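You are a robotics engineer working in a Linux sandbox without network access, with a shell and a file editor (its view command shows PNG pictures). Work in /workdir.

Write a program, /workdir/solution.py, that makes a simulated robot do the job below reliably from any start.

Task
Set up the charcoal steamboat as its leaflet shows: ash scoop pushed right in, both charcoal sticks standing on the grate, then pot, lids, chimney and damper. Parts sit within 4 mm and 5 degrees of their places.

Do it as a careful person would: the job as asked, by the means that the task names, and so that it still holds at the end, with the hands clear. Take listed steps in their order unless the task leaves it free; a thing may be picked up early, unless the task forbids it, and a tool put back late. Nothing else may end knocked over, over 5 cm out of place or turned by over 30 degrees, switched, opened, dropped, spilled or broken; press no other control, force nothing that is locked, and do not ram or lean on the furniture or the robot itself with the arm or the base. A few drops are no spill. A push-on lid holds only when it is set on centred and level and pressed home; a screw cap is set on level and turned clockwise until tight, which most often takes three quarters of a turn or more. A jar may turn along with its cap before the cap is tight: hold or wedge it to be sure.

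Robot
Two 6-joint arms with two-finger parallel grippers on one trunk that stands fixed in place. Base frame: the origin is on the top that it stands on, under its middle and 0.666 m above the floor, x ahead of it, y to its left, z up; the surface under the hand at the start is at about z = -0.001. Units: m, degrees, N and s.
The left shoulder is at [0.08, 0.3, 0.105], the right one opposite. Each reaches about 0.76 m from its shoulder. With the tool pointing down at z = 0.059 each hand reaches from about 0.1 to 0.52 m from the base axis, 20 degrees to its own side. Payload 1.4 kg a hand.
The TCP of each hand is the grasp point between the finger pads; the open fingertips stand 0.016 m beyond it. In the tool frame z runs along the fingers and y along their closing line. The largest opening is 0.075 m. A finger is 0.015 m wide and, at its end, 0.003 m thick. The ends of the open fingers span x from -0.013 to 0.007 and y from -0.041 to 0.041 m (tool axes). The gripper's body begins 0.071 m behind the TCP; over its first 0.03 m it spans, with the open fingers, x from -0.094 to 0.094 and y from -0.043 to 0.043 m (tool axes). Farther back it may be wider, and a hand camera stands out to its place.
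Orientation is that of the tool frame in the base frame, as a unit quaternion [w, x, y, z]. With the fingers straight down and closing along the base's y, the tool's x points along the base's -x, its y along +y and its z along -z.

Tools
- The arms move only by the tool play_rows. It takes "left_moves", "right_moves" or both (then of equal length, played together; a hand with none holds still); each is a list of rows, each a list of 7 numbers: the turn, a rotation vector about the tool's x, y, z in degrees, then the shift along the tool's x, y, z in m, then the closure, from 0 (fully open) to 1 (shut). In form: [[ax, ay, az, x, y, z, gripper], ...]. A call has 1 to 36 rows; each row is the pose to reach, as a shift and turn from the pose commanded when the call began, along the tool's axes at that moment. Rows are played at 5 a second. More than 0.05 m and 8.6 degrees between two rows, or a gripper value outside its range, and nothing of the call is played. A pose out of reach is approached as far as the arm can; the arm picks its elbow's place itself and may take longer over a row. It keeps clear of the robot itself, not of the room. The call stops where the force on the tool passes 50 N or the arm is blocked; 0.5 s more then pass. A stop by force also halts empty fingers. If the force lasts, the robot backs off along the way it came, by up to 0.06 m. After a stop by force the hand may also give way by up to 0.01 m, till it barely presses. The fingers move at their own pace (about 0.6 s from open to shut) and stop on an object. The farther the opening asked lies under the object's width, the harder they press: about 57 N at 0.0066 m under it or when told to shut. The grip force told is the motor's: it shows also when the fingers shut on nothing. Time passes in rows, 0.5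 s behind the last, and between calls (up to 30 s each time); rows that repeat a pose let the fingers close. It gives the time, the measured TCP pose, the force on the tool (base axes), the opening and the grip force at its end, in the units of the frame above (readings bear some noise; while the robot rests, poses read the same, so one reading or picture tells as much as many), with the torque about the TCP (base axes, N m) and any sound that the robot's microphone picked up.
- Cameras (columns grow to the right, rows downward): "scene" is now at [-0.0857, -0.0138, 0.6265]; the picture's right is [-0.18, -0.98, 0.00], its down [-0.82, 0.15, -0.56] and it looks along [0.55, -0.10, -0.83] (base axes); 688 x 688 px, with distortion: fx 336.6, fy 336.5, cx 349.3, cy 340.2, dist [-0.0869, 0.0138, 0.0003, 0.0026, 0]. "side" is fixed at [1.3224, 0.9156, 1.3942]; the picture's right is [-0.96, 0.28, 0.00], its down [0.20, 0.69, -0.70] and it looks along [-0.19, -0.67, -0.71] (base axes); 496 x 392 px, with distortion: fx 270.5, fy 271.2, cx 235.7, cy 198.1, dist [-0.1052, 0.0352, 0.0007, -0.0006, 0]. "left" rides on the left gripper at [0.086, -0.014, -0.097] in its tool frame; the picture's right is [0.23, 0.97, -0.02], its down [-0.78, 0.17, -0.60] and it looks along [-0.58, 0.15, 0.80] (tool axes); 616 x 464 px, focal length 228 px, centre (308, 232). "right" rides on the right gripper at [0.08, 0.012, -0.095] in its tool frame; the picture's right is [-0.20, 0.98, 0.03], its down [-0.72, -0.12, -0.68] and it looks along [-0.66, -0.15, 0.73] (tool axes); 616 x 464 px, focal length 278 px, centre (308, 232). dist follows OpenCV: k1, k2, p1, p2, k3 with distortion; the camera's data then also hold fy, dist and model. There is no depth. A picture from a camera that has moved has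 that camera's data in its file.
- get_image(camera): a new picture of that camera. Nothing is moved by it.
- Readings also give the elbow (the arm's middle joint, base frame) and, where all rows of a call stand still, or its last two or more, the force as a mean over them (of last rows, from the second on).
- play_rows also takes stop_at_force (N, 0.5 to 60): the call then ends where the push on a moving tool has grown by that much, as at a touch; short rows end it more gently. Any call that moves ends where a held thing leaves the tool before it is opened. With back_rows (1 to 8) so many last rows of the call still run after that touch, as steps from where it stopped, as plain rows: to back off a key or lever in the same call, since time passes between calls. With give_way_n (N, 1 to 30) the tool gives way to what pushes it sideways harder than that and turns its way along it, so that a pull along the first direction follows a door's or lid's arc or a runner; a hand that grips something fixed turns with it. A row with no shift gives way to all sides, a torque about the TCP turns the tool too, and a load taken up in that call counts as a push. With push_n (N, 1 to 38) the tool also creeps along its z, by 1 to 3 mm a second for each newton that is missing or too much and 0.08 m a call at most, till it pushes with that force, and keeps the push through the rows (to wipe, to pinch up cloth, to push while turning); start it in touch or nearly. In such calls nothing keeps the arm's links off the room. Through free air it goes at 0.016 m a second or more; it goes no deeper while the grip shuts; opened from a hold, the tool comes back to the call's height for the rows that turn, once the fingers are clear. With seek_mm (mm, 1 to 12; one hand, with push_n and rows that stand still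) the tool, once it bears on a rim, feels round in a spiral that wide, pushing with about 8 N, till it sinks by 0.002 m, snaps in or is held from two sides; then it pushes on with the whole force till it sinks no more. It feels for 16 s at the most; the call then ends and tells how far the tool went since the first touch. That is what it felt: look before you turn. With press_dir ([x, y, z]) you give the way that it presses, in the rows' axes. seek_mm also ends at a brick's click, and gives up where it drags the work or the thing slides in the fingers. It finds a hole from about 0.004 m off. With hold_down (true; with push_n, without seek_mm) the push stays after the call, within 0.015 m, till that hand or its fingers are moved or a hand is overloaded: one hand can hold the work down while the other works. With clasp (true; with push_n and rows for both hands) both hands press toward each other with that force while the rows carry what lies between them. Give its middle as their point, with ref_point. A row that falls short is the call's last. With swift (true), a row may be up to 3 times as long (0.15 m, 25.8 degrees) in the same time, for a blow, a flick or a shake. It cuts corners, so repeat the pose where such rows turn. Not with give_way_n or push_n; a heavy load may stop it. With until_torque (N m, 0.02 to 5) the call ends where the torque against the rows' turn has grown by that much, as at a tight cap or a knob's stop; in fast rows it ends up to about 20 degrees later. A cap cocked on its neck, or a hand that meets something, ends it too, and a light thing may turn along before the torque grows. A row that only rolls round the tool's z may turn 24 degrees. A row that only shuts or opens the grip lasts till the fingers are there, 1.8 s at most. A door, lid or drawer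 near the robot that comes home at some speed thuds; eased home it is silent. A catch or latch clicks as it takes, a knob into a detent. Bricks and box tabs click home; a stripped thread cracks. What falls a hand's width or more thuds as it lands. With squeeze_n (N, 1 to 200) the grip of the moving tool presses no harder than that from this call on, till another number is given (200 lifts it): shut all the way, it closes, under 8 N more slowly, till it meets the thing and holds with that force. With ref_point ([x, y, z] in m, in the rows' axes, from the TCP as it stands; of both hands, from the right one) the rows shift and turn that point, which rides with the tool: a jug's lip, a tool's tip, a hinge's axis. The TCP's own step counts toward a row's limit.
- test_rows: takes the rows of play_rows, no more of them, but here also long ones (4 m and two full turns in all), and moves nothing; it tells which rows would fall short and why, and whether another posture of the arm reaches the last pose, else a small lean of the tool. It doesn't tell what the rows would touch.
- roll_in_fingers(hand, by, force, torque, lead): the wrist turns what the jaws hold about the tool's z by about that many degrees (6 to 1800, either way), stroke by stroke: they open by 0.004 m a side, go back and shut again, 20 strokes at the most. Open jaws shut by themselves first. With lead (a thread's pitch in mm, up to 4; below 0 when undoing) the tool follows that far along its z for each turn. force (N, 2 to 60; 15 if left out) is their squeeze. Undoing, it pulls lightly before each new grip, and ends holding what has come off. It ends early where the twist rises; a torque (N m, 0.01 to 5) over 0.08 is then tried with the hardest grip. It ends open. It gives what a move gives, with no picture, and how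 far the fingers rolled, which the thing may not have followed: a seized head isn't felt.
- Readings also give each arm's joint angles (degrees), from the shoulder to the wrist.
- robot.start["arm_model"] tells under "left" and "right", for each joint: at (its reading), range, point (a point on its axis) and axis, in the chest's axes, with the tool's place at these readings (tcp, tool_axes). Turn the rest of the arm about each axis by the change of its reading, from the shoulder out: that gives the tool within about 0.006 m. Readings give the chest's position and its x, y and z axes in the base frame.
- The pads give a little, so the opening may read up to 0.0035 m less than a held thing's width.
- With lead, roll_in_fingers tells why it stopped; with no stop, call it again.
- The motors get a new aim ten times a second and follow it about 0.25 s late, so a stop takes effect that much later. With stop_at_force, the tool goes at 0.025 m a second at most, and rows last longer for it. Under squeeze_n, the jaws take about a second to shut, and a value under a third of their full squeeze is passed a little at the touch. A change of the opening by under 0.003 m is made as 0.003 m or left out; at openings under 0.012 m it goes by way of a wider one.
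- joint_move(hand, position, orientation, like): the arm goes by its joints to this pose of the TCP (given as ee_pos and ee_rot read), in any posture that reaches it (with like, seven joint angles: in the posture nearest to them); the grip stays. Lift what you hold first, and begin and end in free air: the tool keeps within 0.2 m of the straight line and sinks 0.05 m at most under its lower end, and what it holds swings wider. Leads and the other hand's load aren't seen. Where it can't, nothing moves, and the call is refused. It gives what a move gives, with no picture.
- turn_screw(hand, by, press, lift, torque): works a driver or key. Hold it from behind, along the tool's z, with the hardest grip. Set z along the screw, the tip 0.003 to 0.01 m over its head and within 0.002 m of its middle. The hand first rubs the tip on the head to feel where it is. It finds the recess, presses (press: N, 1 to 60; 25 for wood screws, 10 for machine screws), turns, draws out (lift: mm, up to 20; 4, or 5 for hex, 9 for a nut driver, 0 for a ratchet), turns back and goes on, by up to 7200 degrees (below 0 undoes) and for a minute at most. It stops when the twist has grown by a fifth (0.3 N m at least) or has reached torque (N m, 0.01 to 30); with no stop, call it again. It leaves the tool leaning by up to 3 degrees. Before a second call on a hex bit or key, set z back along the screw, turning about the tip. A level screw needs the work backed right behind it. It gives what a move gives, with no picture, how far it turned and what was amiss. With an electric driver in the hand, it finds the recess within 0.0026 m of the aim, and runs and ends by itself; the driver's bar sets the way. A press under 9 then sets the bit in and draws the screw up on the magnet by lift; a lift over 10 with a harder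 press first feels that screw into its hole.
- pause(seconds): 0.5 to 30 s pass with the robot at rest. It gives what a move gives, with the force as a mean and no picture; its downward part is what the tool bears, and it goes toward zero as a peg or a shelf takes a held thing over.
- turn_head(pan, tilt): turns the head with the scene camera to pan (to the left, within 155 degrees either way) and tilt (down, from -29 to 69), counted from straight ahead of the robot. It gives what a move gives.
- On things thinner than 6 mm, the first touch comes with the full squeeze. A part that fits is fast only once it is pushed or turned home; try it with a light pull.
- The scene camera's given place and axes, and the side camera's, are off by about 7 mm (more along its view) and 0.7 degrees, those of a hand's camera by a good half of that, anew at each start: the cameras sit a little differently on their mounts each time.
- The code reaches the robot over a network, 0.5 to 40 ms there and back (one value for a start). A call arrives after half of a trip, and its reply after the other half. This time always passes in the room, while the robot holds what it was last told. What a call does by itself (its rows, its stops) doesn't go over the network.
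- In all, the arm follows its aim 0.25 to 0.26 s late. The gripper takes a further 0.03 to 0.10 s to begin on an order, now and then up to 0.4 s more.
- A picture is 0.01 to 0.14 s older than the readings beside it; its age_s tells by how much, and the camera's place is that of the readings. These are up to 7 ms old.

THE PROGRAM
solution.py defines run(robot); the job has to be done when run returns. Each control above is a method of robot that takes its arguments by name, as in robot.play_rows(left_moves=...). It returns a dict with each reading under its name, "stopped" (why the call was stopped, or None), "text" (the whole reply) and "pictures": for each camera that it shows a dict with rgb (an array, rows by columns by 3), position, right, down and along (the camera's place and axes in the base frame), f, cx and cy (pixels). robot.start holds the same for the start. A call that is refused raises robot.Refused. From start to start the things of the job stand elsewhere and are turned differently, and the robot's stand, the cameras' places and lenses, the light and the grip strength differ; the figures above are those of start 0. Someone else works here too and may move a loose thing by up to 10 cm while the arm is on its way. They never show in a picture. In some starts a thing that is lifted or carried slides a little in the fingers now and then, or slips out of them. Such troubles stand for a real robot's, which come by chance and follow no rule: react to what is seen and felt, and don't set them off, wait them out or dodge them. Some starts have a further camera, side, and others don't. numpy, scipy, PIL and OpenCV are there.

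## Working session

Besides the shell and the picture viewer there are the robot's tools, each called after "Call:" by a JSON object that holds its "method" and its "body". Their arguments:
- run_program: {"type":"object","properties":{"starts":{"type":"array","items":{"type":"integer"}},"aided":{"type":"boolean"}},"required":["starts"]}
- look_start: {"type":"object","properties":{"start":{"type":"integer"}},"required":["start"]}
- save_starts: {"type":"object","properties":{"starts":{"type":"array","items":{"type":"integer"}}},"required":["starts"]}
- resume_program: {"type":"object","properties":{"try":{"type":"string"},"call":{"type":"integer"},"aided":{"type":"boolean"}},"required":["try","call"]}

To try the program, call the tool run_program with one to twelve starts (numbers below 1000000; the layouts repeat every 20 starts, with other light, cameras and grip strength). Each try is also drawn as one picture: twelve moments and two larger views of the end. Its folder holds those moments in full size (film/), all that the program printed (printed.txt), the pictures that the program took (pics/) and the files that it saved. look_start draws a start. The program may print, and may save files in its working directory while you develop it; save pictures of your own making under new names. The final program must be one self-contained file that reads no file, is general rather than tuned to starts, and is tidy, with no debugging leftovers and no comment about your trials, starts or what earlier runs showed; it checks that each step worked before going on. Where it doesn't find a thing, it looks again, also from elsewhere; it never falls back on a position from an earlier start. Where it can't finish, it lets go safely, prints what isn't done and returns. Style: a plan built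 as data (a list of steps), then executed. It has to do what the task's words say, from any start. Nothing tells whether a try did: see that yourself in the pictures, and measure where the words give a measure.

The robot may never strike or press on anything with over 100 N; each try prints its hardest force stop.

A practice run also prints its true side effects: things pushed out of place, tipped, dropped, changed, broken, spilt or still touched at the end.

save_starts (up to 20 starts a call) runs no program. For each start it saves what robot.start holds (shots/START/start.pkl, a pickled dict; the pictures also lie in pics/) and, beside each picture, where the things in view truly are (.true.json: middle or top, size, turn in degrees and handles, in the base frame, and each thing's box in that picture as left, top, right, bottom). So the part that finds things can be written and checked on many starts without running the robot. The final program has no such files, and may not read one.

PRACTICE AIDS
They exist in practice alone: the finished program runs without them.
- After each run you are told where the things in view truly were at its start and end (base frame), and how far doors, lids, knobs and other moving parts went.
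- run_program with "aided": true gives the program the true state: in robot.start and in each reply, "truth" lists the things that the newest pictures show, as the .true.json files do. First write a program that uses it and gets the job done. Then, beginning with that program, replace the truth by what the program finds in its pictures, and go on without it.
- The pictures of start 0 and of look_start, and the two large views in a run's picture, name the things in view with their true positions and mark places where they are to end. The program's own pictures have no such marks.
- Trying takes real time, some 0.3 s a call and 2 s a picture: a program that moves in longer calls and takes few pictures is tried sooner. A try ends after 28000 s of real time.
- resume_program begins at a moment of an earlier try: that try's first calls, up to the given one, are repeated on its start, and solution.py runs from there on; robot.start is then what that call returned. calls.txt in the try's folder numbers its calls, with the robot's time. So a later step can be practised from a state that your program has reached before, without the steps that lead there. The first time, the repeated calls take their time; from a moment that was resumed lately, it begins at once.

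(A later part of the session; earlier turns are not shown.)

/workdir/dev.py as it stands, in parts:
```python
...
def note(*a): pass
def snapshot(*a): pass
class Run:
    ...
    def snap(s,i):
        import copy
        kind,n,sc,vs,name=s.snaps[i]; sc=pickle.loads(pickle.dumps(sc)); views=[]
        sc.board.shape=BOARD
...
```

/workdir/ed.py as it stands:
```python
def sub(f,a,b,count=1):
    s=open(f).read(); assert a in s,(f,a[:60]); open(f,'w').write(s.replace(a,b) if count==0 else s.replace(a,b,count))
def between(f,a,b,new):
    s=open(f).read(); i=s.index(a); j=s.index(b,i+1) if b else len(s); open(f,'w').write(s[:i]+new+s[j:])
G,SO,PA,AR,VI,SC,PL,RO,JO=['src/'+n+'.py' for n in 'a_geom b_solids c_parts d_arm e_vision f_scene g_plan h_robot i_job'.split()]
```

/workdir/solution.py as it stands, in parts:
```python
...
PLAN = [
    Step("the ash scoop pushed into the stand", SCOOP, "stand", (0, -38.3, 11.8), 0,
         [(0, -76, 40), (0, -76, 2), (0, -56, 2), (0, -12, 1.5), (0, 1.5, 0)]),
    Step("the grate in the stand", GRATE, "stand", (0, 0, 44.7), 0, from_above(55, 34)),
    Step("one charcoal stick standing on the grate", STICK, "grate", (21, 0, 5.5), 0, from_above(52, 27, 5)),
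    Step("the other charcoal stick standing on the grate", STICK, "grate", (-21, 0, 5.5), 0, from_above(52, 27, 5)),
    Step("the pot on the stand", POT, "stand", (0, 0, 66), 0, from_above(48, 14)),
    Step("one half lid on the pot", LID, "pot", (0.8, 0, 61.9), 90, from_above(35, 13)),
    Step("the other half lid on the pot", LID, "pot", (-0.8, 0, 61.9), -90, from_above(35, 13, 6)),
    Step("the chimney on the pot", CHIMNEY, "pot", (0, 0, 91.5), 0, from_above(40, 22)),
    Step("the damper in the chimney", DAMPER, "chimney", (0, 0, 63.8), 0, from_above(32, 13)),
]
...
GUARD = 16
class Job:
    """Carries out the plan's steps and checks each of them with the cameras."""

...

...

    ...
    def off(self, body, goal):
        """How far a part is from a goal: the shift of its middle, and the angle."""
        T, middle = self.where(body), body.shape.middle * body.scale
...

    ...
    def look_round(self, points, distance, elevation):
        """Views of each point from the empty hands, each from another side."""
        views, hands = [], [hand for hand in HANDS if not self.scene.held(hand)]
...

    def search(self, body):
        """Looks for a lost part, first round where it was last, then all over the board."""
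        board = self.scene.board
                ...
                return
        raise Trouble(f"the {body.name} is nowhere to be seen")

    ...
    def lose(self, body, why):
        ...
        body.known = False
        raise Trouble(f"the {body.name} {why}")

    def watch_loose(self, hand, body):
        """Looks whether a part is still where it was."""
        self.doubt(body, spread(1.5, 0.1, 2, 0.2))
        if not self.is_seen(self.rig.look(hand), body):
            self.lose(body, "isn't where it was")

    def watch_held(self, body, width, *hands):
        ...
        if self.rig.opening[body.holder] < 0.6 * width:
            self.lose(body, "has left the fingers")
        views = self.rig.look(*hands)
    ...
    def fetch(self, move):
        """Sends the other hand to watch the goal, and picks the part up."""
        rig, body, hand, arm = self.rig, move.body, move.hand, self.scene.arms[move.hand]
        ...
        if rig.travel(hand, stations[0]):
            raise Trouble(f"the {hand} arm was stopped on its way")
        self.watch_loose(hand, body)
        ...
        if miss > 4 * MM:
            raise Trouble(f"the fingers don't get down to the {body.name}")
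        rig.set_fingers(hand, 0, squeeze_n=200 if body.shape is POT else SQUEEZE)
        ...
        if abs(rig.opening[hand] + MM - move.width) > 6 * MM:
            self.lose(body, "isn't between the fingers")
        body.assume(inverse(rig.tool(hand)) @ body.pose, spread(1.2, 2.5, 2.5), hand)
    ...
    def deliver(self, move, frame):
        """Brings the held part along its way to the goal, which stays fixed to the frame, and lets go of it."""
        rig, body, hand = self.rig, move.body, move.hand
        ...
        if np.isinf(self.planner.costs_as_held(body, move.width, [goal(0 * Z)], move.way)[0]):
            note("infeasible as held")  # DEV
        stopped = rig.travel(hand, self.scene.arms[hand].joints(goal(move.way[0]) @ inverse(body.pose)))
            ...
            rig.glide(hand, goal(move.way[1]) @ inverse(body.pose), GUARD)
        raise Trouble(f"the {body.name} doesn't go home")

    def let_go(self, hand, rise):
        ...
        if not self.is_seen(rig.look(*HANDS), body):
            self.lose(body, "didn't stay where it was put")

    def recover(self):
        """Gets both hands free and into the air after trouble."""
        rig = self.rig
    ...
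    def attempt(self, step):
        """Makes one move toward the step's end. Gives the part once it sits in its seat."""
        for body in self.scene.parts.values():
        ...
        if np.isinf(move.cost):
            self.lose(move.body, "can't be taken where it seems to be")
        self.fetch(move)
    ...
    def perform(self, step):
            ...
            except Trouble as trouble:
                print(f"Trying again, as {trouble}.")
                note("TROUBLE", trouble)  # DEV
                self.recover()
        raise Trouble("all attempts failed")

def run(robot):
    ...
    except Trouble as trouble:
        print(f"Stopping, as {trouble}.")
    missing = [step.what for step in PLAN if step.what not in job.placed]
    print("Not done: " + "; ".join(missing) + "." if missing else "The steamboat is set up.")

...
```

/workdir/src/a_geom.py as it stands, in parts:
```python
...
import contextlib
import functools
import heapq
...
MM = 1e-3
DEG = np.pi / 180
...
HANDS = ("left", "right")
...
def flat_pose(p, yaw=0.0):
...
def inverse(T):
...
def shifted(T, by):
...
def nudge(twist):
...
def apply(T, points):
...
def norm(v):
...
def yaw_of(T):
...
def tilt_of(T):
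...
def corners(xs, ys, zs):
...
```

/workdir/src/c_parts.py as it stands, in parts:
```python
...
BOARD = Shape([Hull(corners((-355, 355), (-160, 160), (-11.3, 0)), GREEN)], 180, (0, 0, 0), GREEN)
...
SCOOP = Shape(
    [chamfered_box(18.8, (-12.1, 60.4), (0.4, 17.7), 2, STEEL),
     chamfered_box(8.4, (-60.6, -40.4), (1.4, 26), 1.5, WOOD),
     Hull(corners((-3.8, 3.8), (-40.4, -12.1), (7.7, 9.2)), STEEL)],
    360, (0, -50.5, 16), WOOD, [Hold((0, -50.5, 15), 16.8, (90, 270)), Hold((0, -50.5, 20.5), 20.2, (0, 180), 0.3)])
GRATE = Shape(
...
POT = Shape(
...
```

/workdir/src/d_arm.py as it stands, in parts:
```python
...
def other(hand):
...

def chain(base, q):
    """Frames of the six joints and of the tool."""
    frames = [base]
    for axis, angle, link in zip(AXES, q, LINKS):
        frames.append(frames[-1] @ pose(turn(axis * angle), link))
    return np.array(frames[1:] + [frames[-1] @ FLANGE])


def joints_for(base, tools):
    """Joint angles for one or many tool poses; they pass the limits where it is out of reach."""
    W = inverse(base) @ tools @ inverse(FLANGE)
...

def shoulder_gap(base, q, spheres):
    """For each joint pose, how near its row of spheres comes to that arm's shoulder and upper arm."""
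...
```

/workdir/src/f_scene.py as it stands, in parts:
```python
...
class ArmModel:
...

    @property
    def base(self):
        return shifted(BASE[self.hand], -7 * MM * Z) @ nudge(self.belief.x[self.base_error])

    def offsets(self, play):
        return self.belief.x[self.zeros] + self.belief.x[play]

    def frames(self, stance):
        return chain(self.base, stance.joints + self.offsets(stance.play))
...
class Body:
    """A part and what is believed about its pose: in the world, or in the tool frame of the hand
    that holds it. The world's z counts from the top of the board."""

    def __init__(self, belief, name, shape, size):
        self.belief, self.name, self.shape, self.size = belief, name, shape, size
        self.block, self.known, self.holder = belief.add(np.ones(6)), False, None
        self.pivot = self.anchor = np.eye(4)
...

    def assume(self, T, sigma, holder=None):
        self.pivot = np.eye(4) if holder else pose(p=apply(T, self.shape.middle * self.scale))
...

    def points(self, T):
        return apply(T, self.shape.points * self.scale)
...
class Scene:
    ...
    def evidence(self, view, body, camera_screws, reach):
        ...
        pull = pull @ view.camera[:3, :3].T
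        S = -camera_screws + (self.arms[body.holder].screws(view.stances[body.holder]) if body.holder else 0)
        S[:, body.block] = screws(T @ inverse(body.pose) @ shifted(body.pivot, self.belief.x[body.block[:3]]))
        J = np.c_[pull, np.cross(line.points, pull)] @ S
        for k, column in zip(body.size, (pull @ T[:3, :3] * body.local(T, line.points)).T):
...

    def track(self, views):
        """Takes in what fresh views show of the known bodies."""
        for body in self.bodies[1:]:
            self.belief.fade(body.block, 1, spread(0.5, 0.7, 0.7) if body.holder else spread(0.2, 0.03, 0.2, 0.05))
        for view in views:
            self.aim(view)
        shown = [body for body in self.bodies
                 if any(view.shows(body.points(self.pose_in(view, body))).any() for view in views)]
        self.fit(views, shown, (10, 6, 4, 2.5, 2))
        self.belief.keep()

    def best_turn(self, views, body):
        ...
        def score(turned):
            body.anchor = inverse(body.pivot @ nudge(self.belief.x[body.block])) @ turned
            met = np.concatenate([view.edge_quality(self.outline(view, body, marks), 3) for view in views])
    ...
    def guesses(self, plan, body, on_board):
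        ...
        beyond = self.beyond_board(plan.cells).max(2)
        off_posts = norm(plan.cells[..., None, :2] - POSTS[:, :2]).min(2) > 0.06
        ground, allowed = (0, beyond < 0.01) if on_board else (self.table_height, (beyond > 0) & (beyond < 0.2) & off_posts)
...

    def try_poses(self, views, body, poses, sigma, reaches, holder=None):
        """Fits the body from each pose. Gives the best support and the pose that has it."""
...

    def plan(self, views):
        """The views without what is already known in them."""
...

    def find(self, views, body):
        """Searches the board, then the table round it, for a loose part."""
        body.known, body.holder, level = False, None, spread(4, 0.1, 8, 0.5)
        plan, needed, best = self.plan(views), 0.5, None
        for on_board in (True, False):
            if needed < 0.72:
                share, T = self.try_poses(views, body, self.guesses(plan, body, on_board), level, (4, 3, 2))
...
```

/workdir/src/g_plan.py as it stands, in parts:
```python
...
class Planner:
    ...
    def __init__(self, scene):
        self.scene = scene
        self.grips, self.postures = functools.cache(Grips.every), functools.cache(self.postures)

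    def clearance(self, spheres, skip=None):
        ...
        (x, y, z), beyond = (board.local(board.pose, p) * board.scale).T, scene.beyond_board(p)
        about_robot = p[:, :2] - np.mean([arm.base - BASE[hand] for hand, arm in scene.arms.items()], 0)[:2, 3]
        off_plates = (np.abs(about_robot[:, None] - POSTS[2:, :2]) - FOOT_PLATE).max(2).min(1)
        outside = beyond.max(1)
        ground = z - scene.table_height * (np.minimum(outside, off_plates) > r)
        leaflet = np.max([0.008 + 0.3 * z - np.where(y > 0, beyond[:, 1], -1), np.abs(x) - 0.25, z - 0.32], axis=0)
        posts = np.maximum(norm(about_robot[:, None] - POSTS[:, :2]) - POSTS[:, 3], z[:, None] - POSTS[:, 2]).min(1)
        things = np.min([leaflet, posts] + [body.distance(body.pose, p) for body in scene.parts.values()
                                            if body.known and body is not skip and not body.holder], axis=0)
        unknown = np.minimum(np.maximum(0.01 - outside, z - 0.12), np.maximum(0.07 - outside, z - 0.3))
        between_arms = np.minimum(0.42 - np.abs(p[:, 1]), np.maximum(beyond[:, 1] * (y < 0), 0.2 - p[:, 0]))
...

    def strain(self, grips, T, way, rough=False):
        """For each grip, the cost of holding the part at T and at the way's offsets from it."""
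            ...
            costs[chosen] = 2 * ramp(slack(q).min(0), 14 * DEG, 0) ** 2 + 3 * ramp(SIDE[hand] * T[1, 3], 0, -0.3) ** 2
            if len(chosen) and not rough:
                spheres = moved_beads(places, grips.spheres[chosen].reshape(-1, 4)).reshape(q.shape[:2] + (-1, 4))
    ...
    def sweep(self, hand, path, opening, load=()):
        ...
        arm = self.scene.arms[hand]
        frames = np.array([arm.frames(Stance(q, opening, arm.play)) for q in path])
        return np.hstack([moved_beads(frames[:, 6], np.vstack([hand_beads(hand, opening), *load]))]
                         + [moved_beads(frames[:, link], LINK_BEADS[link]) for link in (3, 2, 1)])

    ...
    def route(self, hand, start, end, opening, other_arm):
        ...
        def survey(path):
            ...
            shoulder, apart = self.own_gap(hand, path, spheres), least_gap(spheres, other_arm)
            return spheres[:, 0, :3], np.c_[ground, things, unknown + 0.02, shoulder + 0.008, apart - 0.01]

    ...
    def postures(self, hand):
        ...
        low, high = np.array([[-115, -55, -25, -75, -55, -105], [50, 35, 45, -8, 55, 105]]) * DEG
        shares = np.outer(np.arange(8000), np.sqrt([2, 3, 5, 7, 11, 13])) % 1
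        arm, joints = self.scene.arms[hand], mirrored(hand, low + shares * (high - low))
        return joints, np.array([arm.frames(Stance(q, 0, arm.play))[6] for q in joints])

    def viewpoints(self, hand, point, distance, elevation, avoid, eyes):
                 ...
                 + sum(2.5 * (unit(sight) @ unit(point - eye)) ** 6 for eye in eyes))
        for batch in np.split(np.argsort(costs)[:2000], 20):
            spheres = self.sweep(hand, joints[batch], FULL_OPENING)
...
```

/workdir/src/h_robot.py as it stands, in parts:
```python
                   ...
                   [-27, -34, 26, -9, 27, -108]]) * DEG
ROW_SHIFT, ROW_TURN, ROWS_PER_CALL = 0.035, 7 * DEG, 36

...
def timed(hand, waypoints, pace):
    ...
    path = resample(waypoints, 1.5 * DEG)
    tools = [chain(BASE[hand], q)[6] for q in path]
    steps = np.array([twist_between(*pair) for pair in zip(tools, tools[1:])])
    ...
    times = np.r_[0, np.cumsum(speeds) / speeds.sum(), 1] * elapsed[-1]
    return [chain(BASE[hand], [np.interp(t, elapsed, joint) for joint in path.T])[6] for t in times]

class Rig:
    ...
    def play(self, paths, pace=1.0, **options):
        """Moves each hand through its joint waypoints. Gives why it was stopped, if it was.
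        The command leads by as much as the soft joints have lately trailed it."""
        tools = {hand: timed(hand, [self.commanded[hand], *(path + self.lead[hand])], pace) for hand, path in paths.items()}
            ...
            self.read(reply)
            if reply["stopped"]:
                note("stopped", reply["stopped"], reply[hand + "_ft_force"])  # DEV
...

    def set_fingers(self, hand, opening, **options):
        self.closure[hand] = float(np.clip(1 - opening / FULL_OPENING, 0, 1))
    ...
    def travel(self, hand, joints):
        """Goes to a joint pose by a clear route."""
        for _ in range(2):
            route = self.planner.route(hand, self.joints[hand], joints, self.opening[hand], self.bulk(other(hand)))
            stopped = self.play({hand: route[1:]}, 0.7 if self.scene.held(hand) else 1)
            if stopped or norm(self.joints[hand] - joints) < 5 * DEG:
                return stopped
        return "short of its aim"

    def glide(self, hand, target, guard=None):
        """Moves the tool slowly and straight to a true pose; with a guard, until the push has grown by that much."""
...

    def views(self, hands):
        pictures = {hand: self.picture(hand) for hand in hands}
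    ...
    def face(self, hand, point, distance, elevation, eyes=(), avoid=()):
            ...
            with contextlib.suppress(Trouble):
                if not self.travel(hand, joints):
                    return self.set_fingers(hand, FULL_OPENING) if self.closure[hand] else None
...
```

View /workdir/v/a.png

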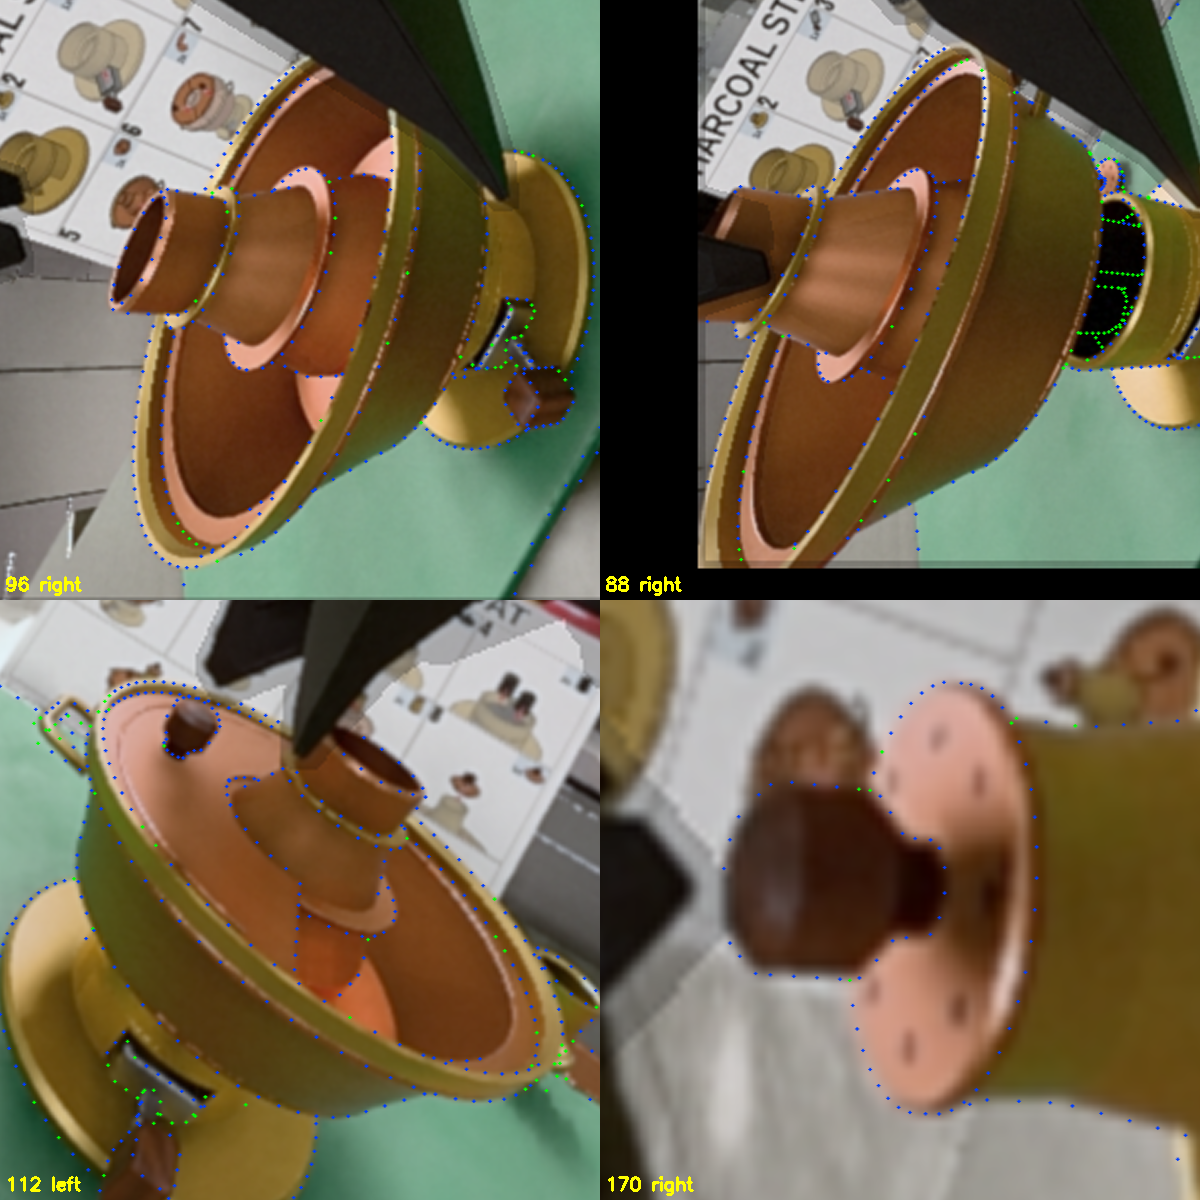

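```bash
cd /workdir && cat > e2.py <<'EOF'
from ed import *
# vectorised kinematics
between(AR,'def chain(','def joints_for','''def chain(base, q):
    """Frames of the six joints and of the tool, for one or many joint poses."""
    q = np.asarray(q)
    steps = np.tile(np.eye(4), q.shape + (1, 1))
    steps[..., :3, :3] = Rotation.from_rotvec((q[..., None] * AXES).reshape(-1, 3)).as_matrix().reshape(*q.shape, 3, 3)
    steps[..., :3, 3] = LINKS
    return np.array(list(itertools.accumulate([base, *np.moveaxis(steps, -3, 0), FLANGE], np.matmul))[1:])


''')
between(AR,'POSTS = ','FOOT_PLATE','''# The mast and the arms' feet as upright rounded boxes: middle (x, y), half sides, radius, top.
POSTS = np.array([(0, 0, 0, 0, 35, 700), (0, 0, 0, 0, 55, 90)]
                 + [(60, y, *box) for y in (300, -300) for box in ((0, 0, 42, 60), (22, 85, 15, 48))]) * MM
''')
sub(AR,'def shoulder_gap(','''def post_gap(points):
    beside = norm(np.maximum(np.abs(points[..., None, :2] - POSTS[:, :2]) - POSTS[:, 2:4], 0)) - POSTS[:, 4]
    return np.maximum(beside, points[..., 2:] - POSTS[:, 5]).min(-1)


def shoulder_gap(''')
sub(SC,"off_posts = norm(plan.cells[..., None, :2] - POSTS[:, :2]).min(2) > 0.06","off_posts = post_gap(plan.cells) > 0.01")
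sub(PL,'''        about_robot = p[:, :2] - np.mean([arm.base - BASE[hand] for hand, arm in scene.arms.items()], 0)[:2, 3]
        off_plates = (np.abs(about_robot[:, None] - POSTS[2:, :2]) - FOOT_PLATE).max(2).min(1)
''','''        about_robot = p - np.mean([arm.base - BASE[hand] for hand, arm in scene.arms.items()], 0)[:3, 3]
        off_plates = (np.abs(about_robot[:, None, :2] - POSTS[2::2, :2]) - FOOT_PLATE).max(2).min(1)
''')
between(PL,'        posts = np.maximum(','        unknown = ','''        things = np.min([leaflet, post_gap(about_robot)] + [
            body.distance(body.pose, p) for body in scene.bodies[1:] if body is not skip and not body.holder], axis=0)
''')
sub(PL,'''        frames = np.array([arm.frames(Stance(q, opening, arm.play)) for q in path])
        return np.hstack([moved_beads(frames[:, 6], np.vstack([hand_beads(hand, opening), *load]))]
                         + [moved_beads(frames[:, link], LINK_BEADS[link]) for link in (3, 2, 1)])''','''        frames = arm.frames(Stance(np.array(path), opening, arm.play))
        return np.hstack([moved_beads(frames[6], np.vstack([hand_beads(hand, opening), *load]))]
                         + [moved_beads(frames[link], LINK_BEADS[link]) for link in (3, 2, 1)])''')
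sub(PL,'np.arange(8000)','np.arange(40000)')
sub(PL,'return joints, np.array([arm.frames(Stance(q, 0, arm.play))[6] for q in joints])','return joints, arm.frames(Stance(joints, 0, arm.play))[6]')
sub(PL,'for batch in np.split(np.argsort(costs)[:2000], 20):','for batch in np.split(np.argsort(costs)[np.cumsum(np.arange(3000) // 400 + 1) - 1], 20):')
# barred postures
sub(PL,'''        self.scene = scene
        self.grips''','''        self.scene, self.barred = scene, {hand: np.full((1, 6), 2 * np.pi) for hand in HANDS}
        self.grips''')
sub(PL,'    def strain(','''    def bar(self, hand, joints):
        """Notes a joint pose at which the arm got no farther."""
        self.barred[hand] = np.vstack([self.barred[hand], joints])

    def off_barred(self, hand, joints):
        return norm(joints[..., None, :] - self.barred[hand]).min(-1)

    def strain(''')
sub(PL,'''            if len(chosen) and not rough:''','''            costs[chosen] += 8 * ramp(self.off_barred(hand, q).min(0), 35 * DEG, 0)
            if len(chosen) and not rough:''')
sub(PL,'''            return spheres[:, 0, :3], np.c_[ground, things, unknown + 0.02, shoulder + 0.008, apart - 0.01]''','''            return spheres[:, 0, :3], np.c_[ground, things, unknown + 0.02, shoulder + 0.008, apart - 0.01,
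                                            0.15 * self.off_barred(hand, path)]''')
sub(RO,'    tools = [chain(BASE[hand], q)[6] for q in path]','    tools = chain(BASE[hand], path)[6]')
sub(RO,'    return [chain(BASE[hand], [np.interp(t, elapsed, joint) for joint in path.T])[6] for t in times]','    return list(chain(BASE[hand], np.transpose([np.interp(times, elapsed, joint) for joint in path.T]))[6])')
between(RO,'''            if reply["stopped"]:''','    def set_fingers','''            stopped = reply["stopped"] or "out of reach" in reply["text"]
            if stopped:
                note("stopped", reply["stopped"], reply[hand + "_ft_force"], [v for k, v in reply.items() if "out of" in k])  # DEV
                break
        for hand, path in paths.items():
            aim = self.joints[hand] if stopped else path[-1]
            self.commanded[hand] = aim + self.lead[hand]
            self.lead[hand] = self.lead[hand] + np.clip(0.4 * (aim - self.joints[hand]), -0.2 * DEG, 0.2 * DEG)
            kept = 0.98 * np.exp(-norm(self.joints[hand] - before[hand]) / (70 * DEG))
            self.scene.belief.fade(self.scene.arms[hand].play, kept, JOINT_PLAY * np.sqrt(1 - kept ** 2))
            if f"{hand} hand out of reach" in reply["text"]:
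                self.planner.bar(hand, self.joints[hand])
        return not stopped

    def allow_for_sag(self, hand):
        """Lets the command lead by as much as a load makes the arm sag."""
        if norm(self.commanded[hand] - self.lead[hand] - self.joints[hand]) > DEG:
            self.lead[hand] = self.commanded[hand] - self.joints[hand]

''')
sub(RO,'Gives why it was stopped, if it was.\n','Tells whether nothing stopped it.\n')
between(RO,'''        for _ in range(2):
            route =''','    def glide','''        route = self.planner.route(hand, self.joints[hand], joints, self.opening[hand], self.bulk(other(hand)))
        return self.play({hand: route[1:]}, 0.7 if self.scene.held(hand) else 1) and norm(self.joints[hand] - joints) < 6 * DEG

''')
between(RO,'    def glide','    def views','''    def glide(self, hand, target, guard=GUARD):
        """Moves the tool slowly and straight to a true pose, until the push has grown by the guard.
        Tells whether it got there."""
        start = self.tool(hand)
        twist = twist_between(start, target)
        path = self.scene.arms[hand].joints(np.array([start @ nudge(twist * k / 8) for k in range(1, 9)]))
        self.play({hand: np.clip(path, *LIMITS)}, 0.25, **({"stop_at_force": guard} if guard else {}))
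        note("  glide", hand, (target[:3, 3] - start[:3, 3]) / MM, "left", (target[:3, 3] - self.tool(hand)[:3, 3]) / MM, norm(twist_between(self.tool(hand), target)[3:]) / DEG)  # DEV
        return norm(twist_between(self.tool(hand), target)[:3]) < 7 * MM

''')
sub(RO,'if not self.travel(hand, joints):','if self.travel(hand, joints):')
sub(RO,'ROW_SHIFT, ROW_TURN,','PARK = np.array([15, -25, 15, -20, 0, 0]) * DEG\nGUARD = 16\nROW_SHIFT, ROW_TURN,')
# parts fixed to the stand
sub(SC,'''    """A part and what is believed about its pose: in the world, or in the tool frame of the hand
    that holds it. The world's z counts from the top of the board."""''','''    """A part and what is believed about its pose: in the world, or in the tool frame of the hand that holds it.
    A part with a base moves along with that base. The world's z counts from the top of the board."""''')
sub(SC,'self.block, self.known, self.holder = belief.add(np.ones(6)), False, None','self.block, self.known, self.holder, self.base = belief.add(np.ones(6)), False, None, None')
sub(SC,'''    @property
    def pose(self):
        return self.pivot @ nudge(self.belief.x[self.block]) @ self.anchor
''','''    @property
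    def hinge(self):
        return self.base.pose @ self.pivot if self.base else self.pivot

    @property
    def pose(self):
        return self.hinge @ nudge(self.belief.x[self.block]) @ self.anchor
''')
between(SC,'    def assume(','    def points(','''    def assume(self, T, sigma, holder=None, base=None):
        hinge = np.eye(4) if holder else pose(p=apply(T, self.shape.middle * self.scale))
        self.pivot, self.anchor = inverse(base.pose) @ hinge if base else hinge, inverse(hinge) @ T
        self.known, self.holder, self.base = True, holder, base
        self.belief.fade(self.block, 0, sigma)

    def doubt(self, sigma):
        self.belief.fade(self.block, 1, sigma)

    def screws(self, frame):
        S = self.base.screws(frame) if self.base else np.zeros((6, len(self.belief.x)))
        S[:, self.block] = screws(frame @ self.hinge @ pose(p=self.belief.x[self.block[:3]]))
        return S

''')
between(SC,'        S = -camera_screws +','        J = np.c_','''        S = body.screws(T @ inverse(body.pose)) - camera_screws
        if body.holder:
            S += self.arms[body.holder].screws(view.stances[body.holder])
''')
sub(SC,'''            self.belief.fade(body.block, 1, spread(0.5, 0.7, 0.7) if body.holder else spread(0.2, 0.03, 0.2, 0.05))''','''            body.doubt(spread(0.5, 0.7, 0.7) if body.holder else spread(0.2, 0.01, 0.1, 0.02))''')
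sub(SC,'body.anchor = inverse(body.pivot @ nudge','body.anchor = inverse(body.hinge @ nudge')
between(SC,'    def try_poses(','    def plan(','''    def try_poses(self, views, body, poses, sigma, reaches):
        """Fits the body from each pose, without changing the belief. Gives the best support and the pose that has it."""
        results, before = [(0, None)], {thing: dict(vars(thing)) for thing in (self.belief, body)}
        for T in poses:
            vars(self.belief).update(copy.deepcopy(before[self.belief]))
            body.assume(T, sigma, body.holder)
            best = self.best_views(views, body, 5)
            self.fit(best, [body], reaches, fresh=False)
            results.append((self.support(best, body)[0] - 0.04 * (len(results) > 1), body.pose))
        for thing, state in before.items():
            vars(thing).update(state)
        return max(results, key=lambda result: result[0])

    def confirm(self, views, body, sigma, others=()):
        """Tells whether the views show the part. If it has shifted by about sigma from where it was believed
        to be, or from one of the other poses, the belief follows."""
        share = self.support(views, body)[0]
        if share < 0.85:
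            better, T = self.try_poses(views, body, [body.pose, *others * (share < 0.65)], sigma, (16, 10, 6, 3, 2))
            if better > max(share + 0.08, 0.5):
                note("  regained", body.name, share, better, twist_between(body.pose, T) / np.repeat([MM, DEG], 3))  # DEV
                body.assume(T, sigma, body.holder, body.base)
                self.fit(views, self.shown(views), (3, 2))
                self.belief.keep()
                snapshot(self, views, 1)  # DEV
        share, count = self.support(views, body)
        return share > 0.4 or count < 12

''')
between(SC,'        shown = [body for body in self.bodies','        self.belief.keep()','''        self.fit(views, self.shown(views), (10, 6, 4, 2.5, 2))
''')
sub(SC,'    def track(','''    def shown(self, views):
        return [body for body in self.bodies
                if any(view.shows(body.points(self.pose_in(view, body))).any() for view in views)]

    def track(''')
sub(SC,'body.known, body.holder, level = False, None, spread(4, 0.1, 8, 0.5)','body.known, level = False, spread(4, 0.1, 8, 0.5)')
sub(G,'import functools','import copy\nimport functools')
EOF
python e2.py && cat > src/i_job.py <<'EOF'


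# ---------------------------------------------------------------- the job

Step = collections.namedtuple("Step", "what shape on seat yaw way aim")


def from_above(*heights):
    return [(0, 0, height) for height in (*heights, -1.5)]


# A seat is in mm and degrees, from the part that takes it and along the stand's axes.
# A way lists offsets from the seat; at each the part is lined up to within `aim` mm.
PLAN = [
    Step("the ash scoop pushed into the stand", SCOOP, "stand", (0, -38.3, 11.8), 0,
         [(0, -92, 35), (0, -84, 3), (0, -64, 2), (0, -42, 1.5), (0, -12, 1.5), (0, 4, 0)], 2),
    Step("the grate in the stand", GRATE, "stand", (0, 0, 45.3), 0, from_above(55, 34), 1.7),
    Step("one charcoal stick standing on the grate", STICK, "grate", (21, 0, 5.5), 0, from_above(55, 27, 5), 2),
    Step("the other charcoal stick standing on the grate", STICK, "grate", (-21, 0, 5.5), 0, from_above(55, 27, 5), 2),
    Step("the pot on the stand", POT, "stand", (0, 0, 66), 0, from_above(48, 14), 1.3),
    Step("one half lid on the pot", LID, "pot", (0.8, 0, 61.9), 90, from_above(35, 13), 1.5),
    Step("the other half lid on the pot", LID, "pot", (-0.8, 0, 61.9), -90, from_above(35, 13, 6), 1.5),
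    Step("the chimney on the pot", CHIMNEY, "pot", (0, 0, 91.5), 0, from_above(40, 22), 0.9),
    Step("the damper in the chimney", DAMPER, "chimney", (0, 0, 63.8), 0, from_above(32, 13), 1.5),
]
ATTEMPTS = 8
SQUEEZE = 35


class Job:
    """Carries out the plan's steps and checks each of them with the cameras."""

    def __init__(self, robot):
        self.rig = Rig(robot)
        self.scene, self.planner = self.rig.scene, self.rig.planner
        self.stand = self.scene.parts["stand"]
        self.unloaded_lead = None

    # ------------------------------------------------------------ judging

    def where(self, body):
        return self.rig.tool(body.holder) @ body.pose if body.holder else body.pose

    def frame(self, step):
        return flat_pose(self.scene.parts[step.on].pose[:3, 3], yaw_of(self.stand.pose))

    def seat(self, step):
        return self.frame(step) @ flat_pose(np.array(step.seat) * MM * self.stand.scale, step.yaw * DEG)

    def off(self, body, goal):
        """How far a part is from a goal: the shift of its middle, and the angle."""
        T, middle = self.where(body), body.shape.middle * body.scale
        goal = max(body.alike(goal), key=lambda alike: np.trace(alike[:3, :3].T @ T[:3, :3]))
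        turned = twist_between(T, goal)[3:]
        return apply(T, middle) - apply(goal, middle), norm(turned if body.shape.period else turned[:2])

    def sits(self, body, goal):
        shift, angle = self.off(body, goal)
        return norm(shift * [1, 1, 0.7]) < 3.5 * MM and angle < 4.5 * DEG

    def seated(self, step):
        """The part that sits in the step's seat, if any."""
        return next((body for body in self.scene.bodies
                     if body.base and body.shape is step.shape and self.sits(body, self.seat(step))), None)

    # ------------------------------------------------------------ seeing

    def look_round(self, points, distance, elevation, earlier=()):
        """Views of each point from the empty hands, each from another side."""
        views, hands = list(earlier), [hand for hand in HANDS if not self.scene.held(hand)]
        for point, hand in itertools.product(points, hands):
            with contextlib.suppress(Trouble):
                self.rig.face(hand, point, distance, elevation, [view.camera[:3, 3] for view in views[-4:]])
                views += self.rig.look(hand)
        return views

    def search(self, body):
        """Looks for a lost part, first round where it was last, then all over the board."""
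        board, last, views = self.scene.board, body.middle * [1, 1, 0], []
        all_over = apply(board.pose, corners((-0.75, 0, 0.75), (-1, 0.5), [0]) * BOARD.high * board.scale)
        for points, needed in (([last], 0.72), ([last] * 2, 0.6), (all_over, 0.5)):
            views = self.look_round(points, 0.28, 60 * DEG, views)
            snapshot(self.scene, views, 2, body)  # DEV
            if views and self.scene.find(views, body, needed):
                self.scene.fit(self.scene.best_views(views, body, 5), [body], (3, 2), fresh=False)
                self.scene.belief.keep()
                body.doubt(spread(1, 0.3, 1, 0.3))
                note("found", body.name, body.middle / MM, yaw_of(body.pose) / DEG, tilt_of(body.pose) / DEG)  # DEV
                return
        raise Trouble(f"the {body.name} is nowhere to be seen")

    def lose(self, body, why):
        body.assume(self.where(body), spread(4, 4, 4))
        body.known = False
        raise Trouble(f"the {body.name} {why}")

    def watch_loose(self, hand, body):
        """Looks whether a part is still where it was."""
        body.doubt(spread(1.5, 0.1, 2, 0.2))
        if not self.scene.confirm(self.rig.look(hand), body, spread(6, 0.1, 6, 0.2)):
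            self.lose(body, "isn't where it was")

    def watch_held(self, body, width, *hands):
        """Feels whether a part is still in the fingers, and looks how it sits there and where the stand is."""
        if self.rig.opening[body.holder] < 0.6 * width:
            self.lose(body, "has left the fingers")
        views = self.rig.look(*hands)
        slid = [nudge(np.array([x * MM, 0, z * MM, 0, swing * DEG, 0])) @ body.pose
                for x, z in ((0, 0), (0, 8), (7, 3), (-7, 3)) for swing in (-20, -10, 0, 10, 20)]
        self.scene.confirm(views, body, spread(3, 5, 5), slid)
        self.scene.confirm(views, self.stand, spread(6, 0.05, 1, 0.1))

    # ------------------------------------------------------------ handling

    def fetch(self, move):
        """Sends the other hand to watch the goal, and picks the part up."""
        rig, body, hand, arm = self.rig, move.body, move.hand, self.scene.arms[move.hand]
        stations = arm.joints(np.array([shifted(body.pose, HOVER), shifted(move.goal, move.way[0]), move.goal]) @ move.grip)
        swept = self.planner.sweep(hand, resample(stations, 15 * DEG), move.width,
                                   [moved_beads(inverse(move.grip), body.spheres)])
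        rig.face(other(hand), move.goal[:3, 3], 0.2, 35 * DEG, [(move.goal @ move.grip @ arm.mount)[:3, 3]], swept)
        if not rig.travel(hand, stations[0]):
            raise Trouble(f"the {hand} arm was stopped on its way")
        self.watch_loose(hand, body)
        rig.set_fingers(hand, move.width + FINGER_ROOM)
        rig.glide(hand, shifted(body.pose, 0.75 * HOVER) @ move.grip)
        for _ in range(3):
            arrived = rig.glide(hand, body.pose @ move.grip)
            self.watch_loose(hand, body)
            if not arrived:
                self.planner.bar(hand, rig.joints[hand])
                raise Trouble(f"the fingers don't get down to the {body.name}")
            if norm(twist_between(rig.tool(hand), body.pose @ move.grip)[:3]) < 1.6 * MM:
                break
        rig.set_fingers(hand, 0, squeeze_n=200 if body.shape is POT else SQUEEZE)
        note("opening", rig.opening[hand] / MM, "for", move.width / MM)  # DEV
        if abs(rig.opening[hand] + MM - move.width) > 6 * MM:
            self.lose(body, "isn't between the fingers")
        body.assume(inverse(rig.tool(hand)) @ body.pose, spread(1.2, 2.5, 2.5), hand)
        self.unloaded_lead = rig.lead[hand]
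        rig.glide(hand, shifted(rig.tool(hand), HOVER), guard=None)
        rig.allow_for_sag(hand)
        self.watch_held(body, move.width, hand)

    def line_up(self, body, width, goal, aim):
        """Steers a held part to a pose by sight; `goal` gives that pose as it is believed to be.
        Tells whether nothing was in its way."""
        for _ in range(3):
            arrived = self.rig.glide(body.holder, goal() @ inverse(body.pose))
            self.watch_held(body, width, *HANDS)
            shift, angle = self.off(body, goal())
            note("line up", shift / MM, angle / DEG)  # DEV
            if not arrived or (norm(shift * [1, 1, 0.6]) < aim and angle < 1.5 * DEG):
                break
        return arrived

    def deliver(self, move, frame=pose, aim=3 * MM):
        """Brings the held part along its way to the goal, which stays fixed to the frame, and lets go of it."""
        rig, body, hand = self.rig, move.body, move.hand

        def goal(offset):
            return shifted(frame() @ move.goal, offset)

        if np.isinf(self.planner.costs_as_held(body, move.width, [goal(0 * Z)], move.way)[0]):
            note("infeasible as held")  # DEV
        arrived = rig.travel(hand, self.scene.arms[hand].joints(goal(move.way[0]) @ inverse(body.pose)))
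        self.watch_held(body, move.width, *HANDS)
        if not arrived:
            raise Trouble(f"the {hand} arm was stopped on its way")
        rig.allow_for_sag(hand)
        for _ in range(3):
            if all(self.line_up(body, move.width, functools.partial(goal, offset), aim) for offset in move.way[1:-1]):
                rig.glide(hand, goal(move.way[-1]) @ inverse(body.pose))
                self.watch_held(body, move.width, *HANDS)
                note("sits?", body.name, self.off(body, goal(0 * Z))[0] / MM, self.off(body, goal(0 * Z))[1] / DEG)  # DEV
                if self.sits(body, goal(0 * Z)):
                    return self.let_go(hand, move.way[0] * Z)
            rig.glide(hand, goal(move.way[1]) @ inverse(body.pose))
        raise Trouble(f"the {body.name} doesn't go home")

    def let_go(self, hand, rise):
        """Lets the ground take the part's weight, opens, rises, and looks whether the part has stayed."""
        rig, body = self.rig, self.scene.held(hand)
        sag, rig.lead[hand] = rig.lead[hand] - self.unloaded_lead, self.unloaded_lead
        if norm(sag) > DEG:
            rig.glide(hand, rig.tool(hand))
        body.assume(self.where(body), spread(1.2, 1.5, 2))
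        rig.set_fingers(hand, rig.opening[hand] + FINGER_ROOM)
        rig.glide(hand, shifted(rig.tool(hand), rise))
        if not self.scene.confirm(rig.look(*HANDS), body, spread(3, 4, 4)):
            self.lose(body, "didn't stay where it was put")

    def recover(self):
        """Gets both hands free and into the air after trouble."""
        rig = self.rig
        for hand in HANDS:
            body = self.scene.held(hand)
            if body:
                rig.glide(hand, shifted(rig.tool(hand), HOVER))
                places = sorted(self.planner.free_places(body, self.where(body)),
                                key=lambda place: norm(twist_between(place, self.where(body)) * [5, 5, 5, 1, 1, 1]))[:150]
                costs = self.planner.costs_as_held(body, rig.opening[hand], places, LOWERING)
                self.deliver(Move(0, body, hand, None, rig.opening[hand], places[costs.argmin()], LOWERING))
            elif rig.closure[hand]:
                rig.set_fingers(hand, rig.opening[hand] + (FINGER_ROOM if rig.closure[hand] == 1 else 0))
                rig.glide(hand, shifted(rig.tool(hand), HOVER))

    # ------------------------------------------------------------ steps

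    def attempt(self, step):
        """Makes one move toward the step's end."""
        for body in self.scene.parts.values():
            if not body.known:
                self.search(body)
        seat, frame, taken = self.seat(step), self.frame(step), [self.seated(done) for done in PLAN]
        loose = [body for body in self.scene.parts.values() if body.shape is step.shape and body not in taken]
        way = np.array(step.way) * MM * loose[0].scale @ frame[:3, :3].T
        stopovers = [seat @ flat_pose(0 * Z, yaw * DEG) @ flip for yaw in range(10, 360, 20)
                     for flip in loose[0].flips() if step.shape is STICK]
        move = min((self.planner.move(body, seat, way, stopovers) for body in loose), key=lambda move: move.cost)
        body = move.body
        note("MOVE", move.body.name, move.hand, "cost", move.cost, "to", move.goal[:3, 3] / MM, "tilt", np.arctan2(*-(move.goal @ move.grip)[2, [0, 2]]) / DEG, "width", move.width / MM)  # DEV
        if np.isinf(move.cost):
            self.lose(body, "can't be taken where it seems to be")
        self.fetch(move)
        self.deliver(move._replace(goal=inverse(frame) @ move.goal), functools.partial(self.frame, step), step.aim * MM)
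        seat = self.seat(step)
        note("SITS?", body.name, self.off(body, seat)[0] / MM, self.off(body, seat)[1] / DEG)  # DEV
        if self.sits(body, seat):
            T = max(body.alike(body.pose), key=lambda alike: alike[2, 2])
            body.assume(flat_pose((*T[:2, 3], seat[2, 3]), yaw_of(T)), spread(0.7, 0.1, 0.7, 0.4), base=self.stand)

    def perform(self, plan):
        """Works on the first step that isn't done, until all are."""
        tries = collections.Counter()
        while step := next((step for step in plan if not self.seated(step)), None):
            tries[step.what] += 1
            if tries[step.what] > ATTEMPTS:
                raise Trouble("all attempts failed")
            try:
                self.attempt(step)
            except Trouble as trouble:
                print(f"Trying again, as {trouble}.")
                note("TROUBLE", trouble)  # DEV
                self.recover()

    def withdraw(self):
        for hand in sorted(HANDS, key=lambda hand: -self.rig.tool(hand)[2, 3]):
            self.rig.travel(hand, mirrored(hand, PARK))


def run(robot):
    job = Job(robot)
    try:
        job.rig.survey()
        job.perform(PLAN)
        job.withdraw()
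    except Trouble as trouble:
        print(f"Stopping, as {trouble}.")
    missing = [step.what for step in PLAN if not job.seated(step)]
    print("Not done: " + "; ".join(missing) + "." if missing else "The steamboat is set up.")
EOF
python - <<'EOF'
from ed import *
sub(SC,'def find(self, views, body):','def find(self, views, body, needed=0.5):')
sub(SC,'''        plan, needed, best = self.plan(views), 0.5, None
        for on_board in (True, False):
            if needed < 0.72:''','''        plan, best = self.plan(views), None
        for on_board in (True, False):
            if best is None or needed < 0.72:''')
EOF
cat t9.py; cat t10.py; cat mock.py | head -50
```

```text
from dev import *
from multiprocessing import Pool
def one(s):
    sc,views=loadsurvey(s); t=time.time(); sc.survey(views); t=time.time()-t; tr=TRUTH[s]; c=compare(sc,tr)
    sup={n:sc.support(views,b)[0] for n,b in sc.parts.items() if b.known}
    print(s,f'{t:.0f}s','scale err%',(sc.parts['pot'].scale[1:]-truescale(tr))*100,'med',np.median(np.abs(list(c.values())),0)[:3],'sup',*[f'{v*10:.0f}' for v in sup.values()],'MISSING',[n for n in sc.parts if n not in c],'BAD',{n:np.round(e,1).tolist() for n,e in c.items() if (np.abs(e)>[1.6,1.6,3,3]).any()},flush=True)
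    if len(sys.argv)==2: mont([draw(sc,v) for v in views[:12]],'v/a.png',4,range(12),.8)
    pickle.dump((sc.belief.x,{n:(b.known,b.pose,b.scale) for n,b in [('board',sc.board),*sc.parts.items()]},{h:a.mount for h,a in sc.arms.items()}),open(f'v/S{s}.pkl','wb'))
if __name__=='__main__': Pool(2).map(one,list(map(int,sys.argv[1:])) or range(20,40),1)
from dev import *
from multiprocessing import Pool
def up(h): return [(0,0,h+25),(0,0,h+5)]
ST=[('scoop',SCOOP,'stand',(0,-38.3,11.8),0,[(0,-78,40),(0,-78,2),(0,-40,2),(0,0,2)]),('grate',GRATE,'stand',(0,0,44.7),0,up(30)),('st1',STICK,'stand',(21,0,50.2),0,up(24)),('st2',STICK,'stand',(-21,0,50.2),0,up(24)),
('pot',POT,'stand',(0,0,66),0,up(20)),('l1',LID,'pot',(0,0,61.9),90,up(10)),('l2',LID,'pot',(0,0,61.9),-90,up(10)),('ch',CHIMNEY,'pot',(0,0,91.5),0,up(18)),('da',DAMPER,'chimney',(0,0,63.8),0,up(10))]
def one(s):
    sc,views=restore(s); P=Planner(sc); out=[f'== {s}']; done=[]; q={h:np.array([-27,-34,26,-9,27,-108])*DEG*[k,1,1,1,k,k] for h,k in SIDE.items()}; t0=time.time()
    for n,sh,on,at,yaw,way in ST:
        for rep in range(3):
            b=sc.parts[on]; T=b.pose@flat_pose(np.array(at)*MM*b.scale,yaw*DEG); w=np.array(way)*MM*b.scale@b.pose[:3,:3].T
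            so=[T@flat_pose(0*Z,a*DEG)@f for a in range(0,360,20) if a%60 for f in sc.parts['first stick'].flips()] if sh is STICK else []
            m=min((P.move(x,T,w,so) for x in sc.parts.values() if x.shape is sh and x not in done),key=lambda m:m.cost)
            if not np.isfinite(m.cost): out.append(f'{n}:NONE'); m.body.assume(T,spread(1,1,1)); done.append(m.body); break
            h=m.hand;o=other(h);arm=sc.arms[h]; tilt=np.arctan2(-(m.goal@m.grip)[2,0],-(m.goal@m.grip)[2,2])/DEG; direct=any(np.allclose(m.goal,g) for g in m.body.alike(T)); tag=''
            a,c=arm.joints(shifted(m.body.pose,HOVER)@m.grip),arm.joints(shifted(m.goal,m.way[0])@m.grip)
            try:
                av=P.sweep(h,[q[h],*resample([a,c],.3)],m.width,[moved_beads(inverse(m.grip),m.body.spheres)]).reshape(-1,4)
                v=next(P.viewpoints(o,m.goal[:3,3],35*DEG,av,[(m.goal@m.grip@arm.mount)[:3,3]]),None)
                if v is not None: tag+=f'v{P.last_cost:.0f}'; P.route(o,q[o],v,.075,P.sweep(h,[q[h]],.075)[0]); q[o]=v; tag+='.'
                else: tag+='[noview]'
                oa=P.sweep(o,[q[o]],.075)[0]
                P.route(h,q[h],a,m.width+.02,oa); m.body.assume(inverse(m.grip),spread(1,1,1),h); P.route(h,a,c,m.width,oa)
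            except Trouble as e: tag+=f'[{str(e)[4]} noway {m.body.holder}]'
            q[h]=c; m.body.assume(m.goal,spread(1,1,1)); out.append(f"{n}{'' if direct else '*'}:{h[0]}{tilt:.0f}/{m.cost:.1f}{tag}")
            if direct: done.append(m.body); break
    print(*out,f'{time.time()-t0:.0f}s',flush=True)
if __name__=='__main__': Pool(2).map(one,list(map(int,sys.argv[1:])) or range(20,40),1)
import pickle,json,sys
from solution import *
class M:
    def __init__(s,n):
        s.start=pickle.load(open(f'shots/{n}/start.pkl','rb')); s.start['truth']=json.load(open(f'shots/{n}/pics/000_scene.true.json'))['things']
    def play_rows(s,**k): return {'stopped':None}
    def get_image(s,**k): return {}
run(M(0))
```

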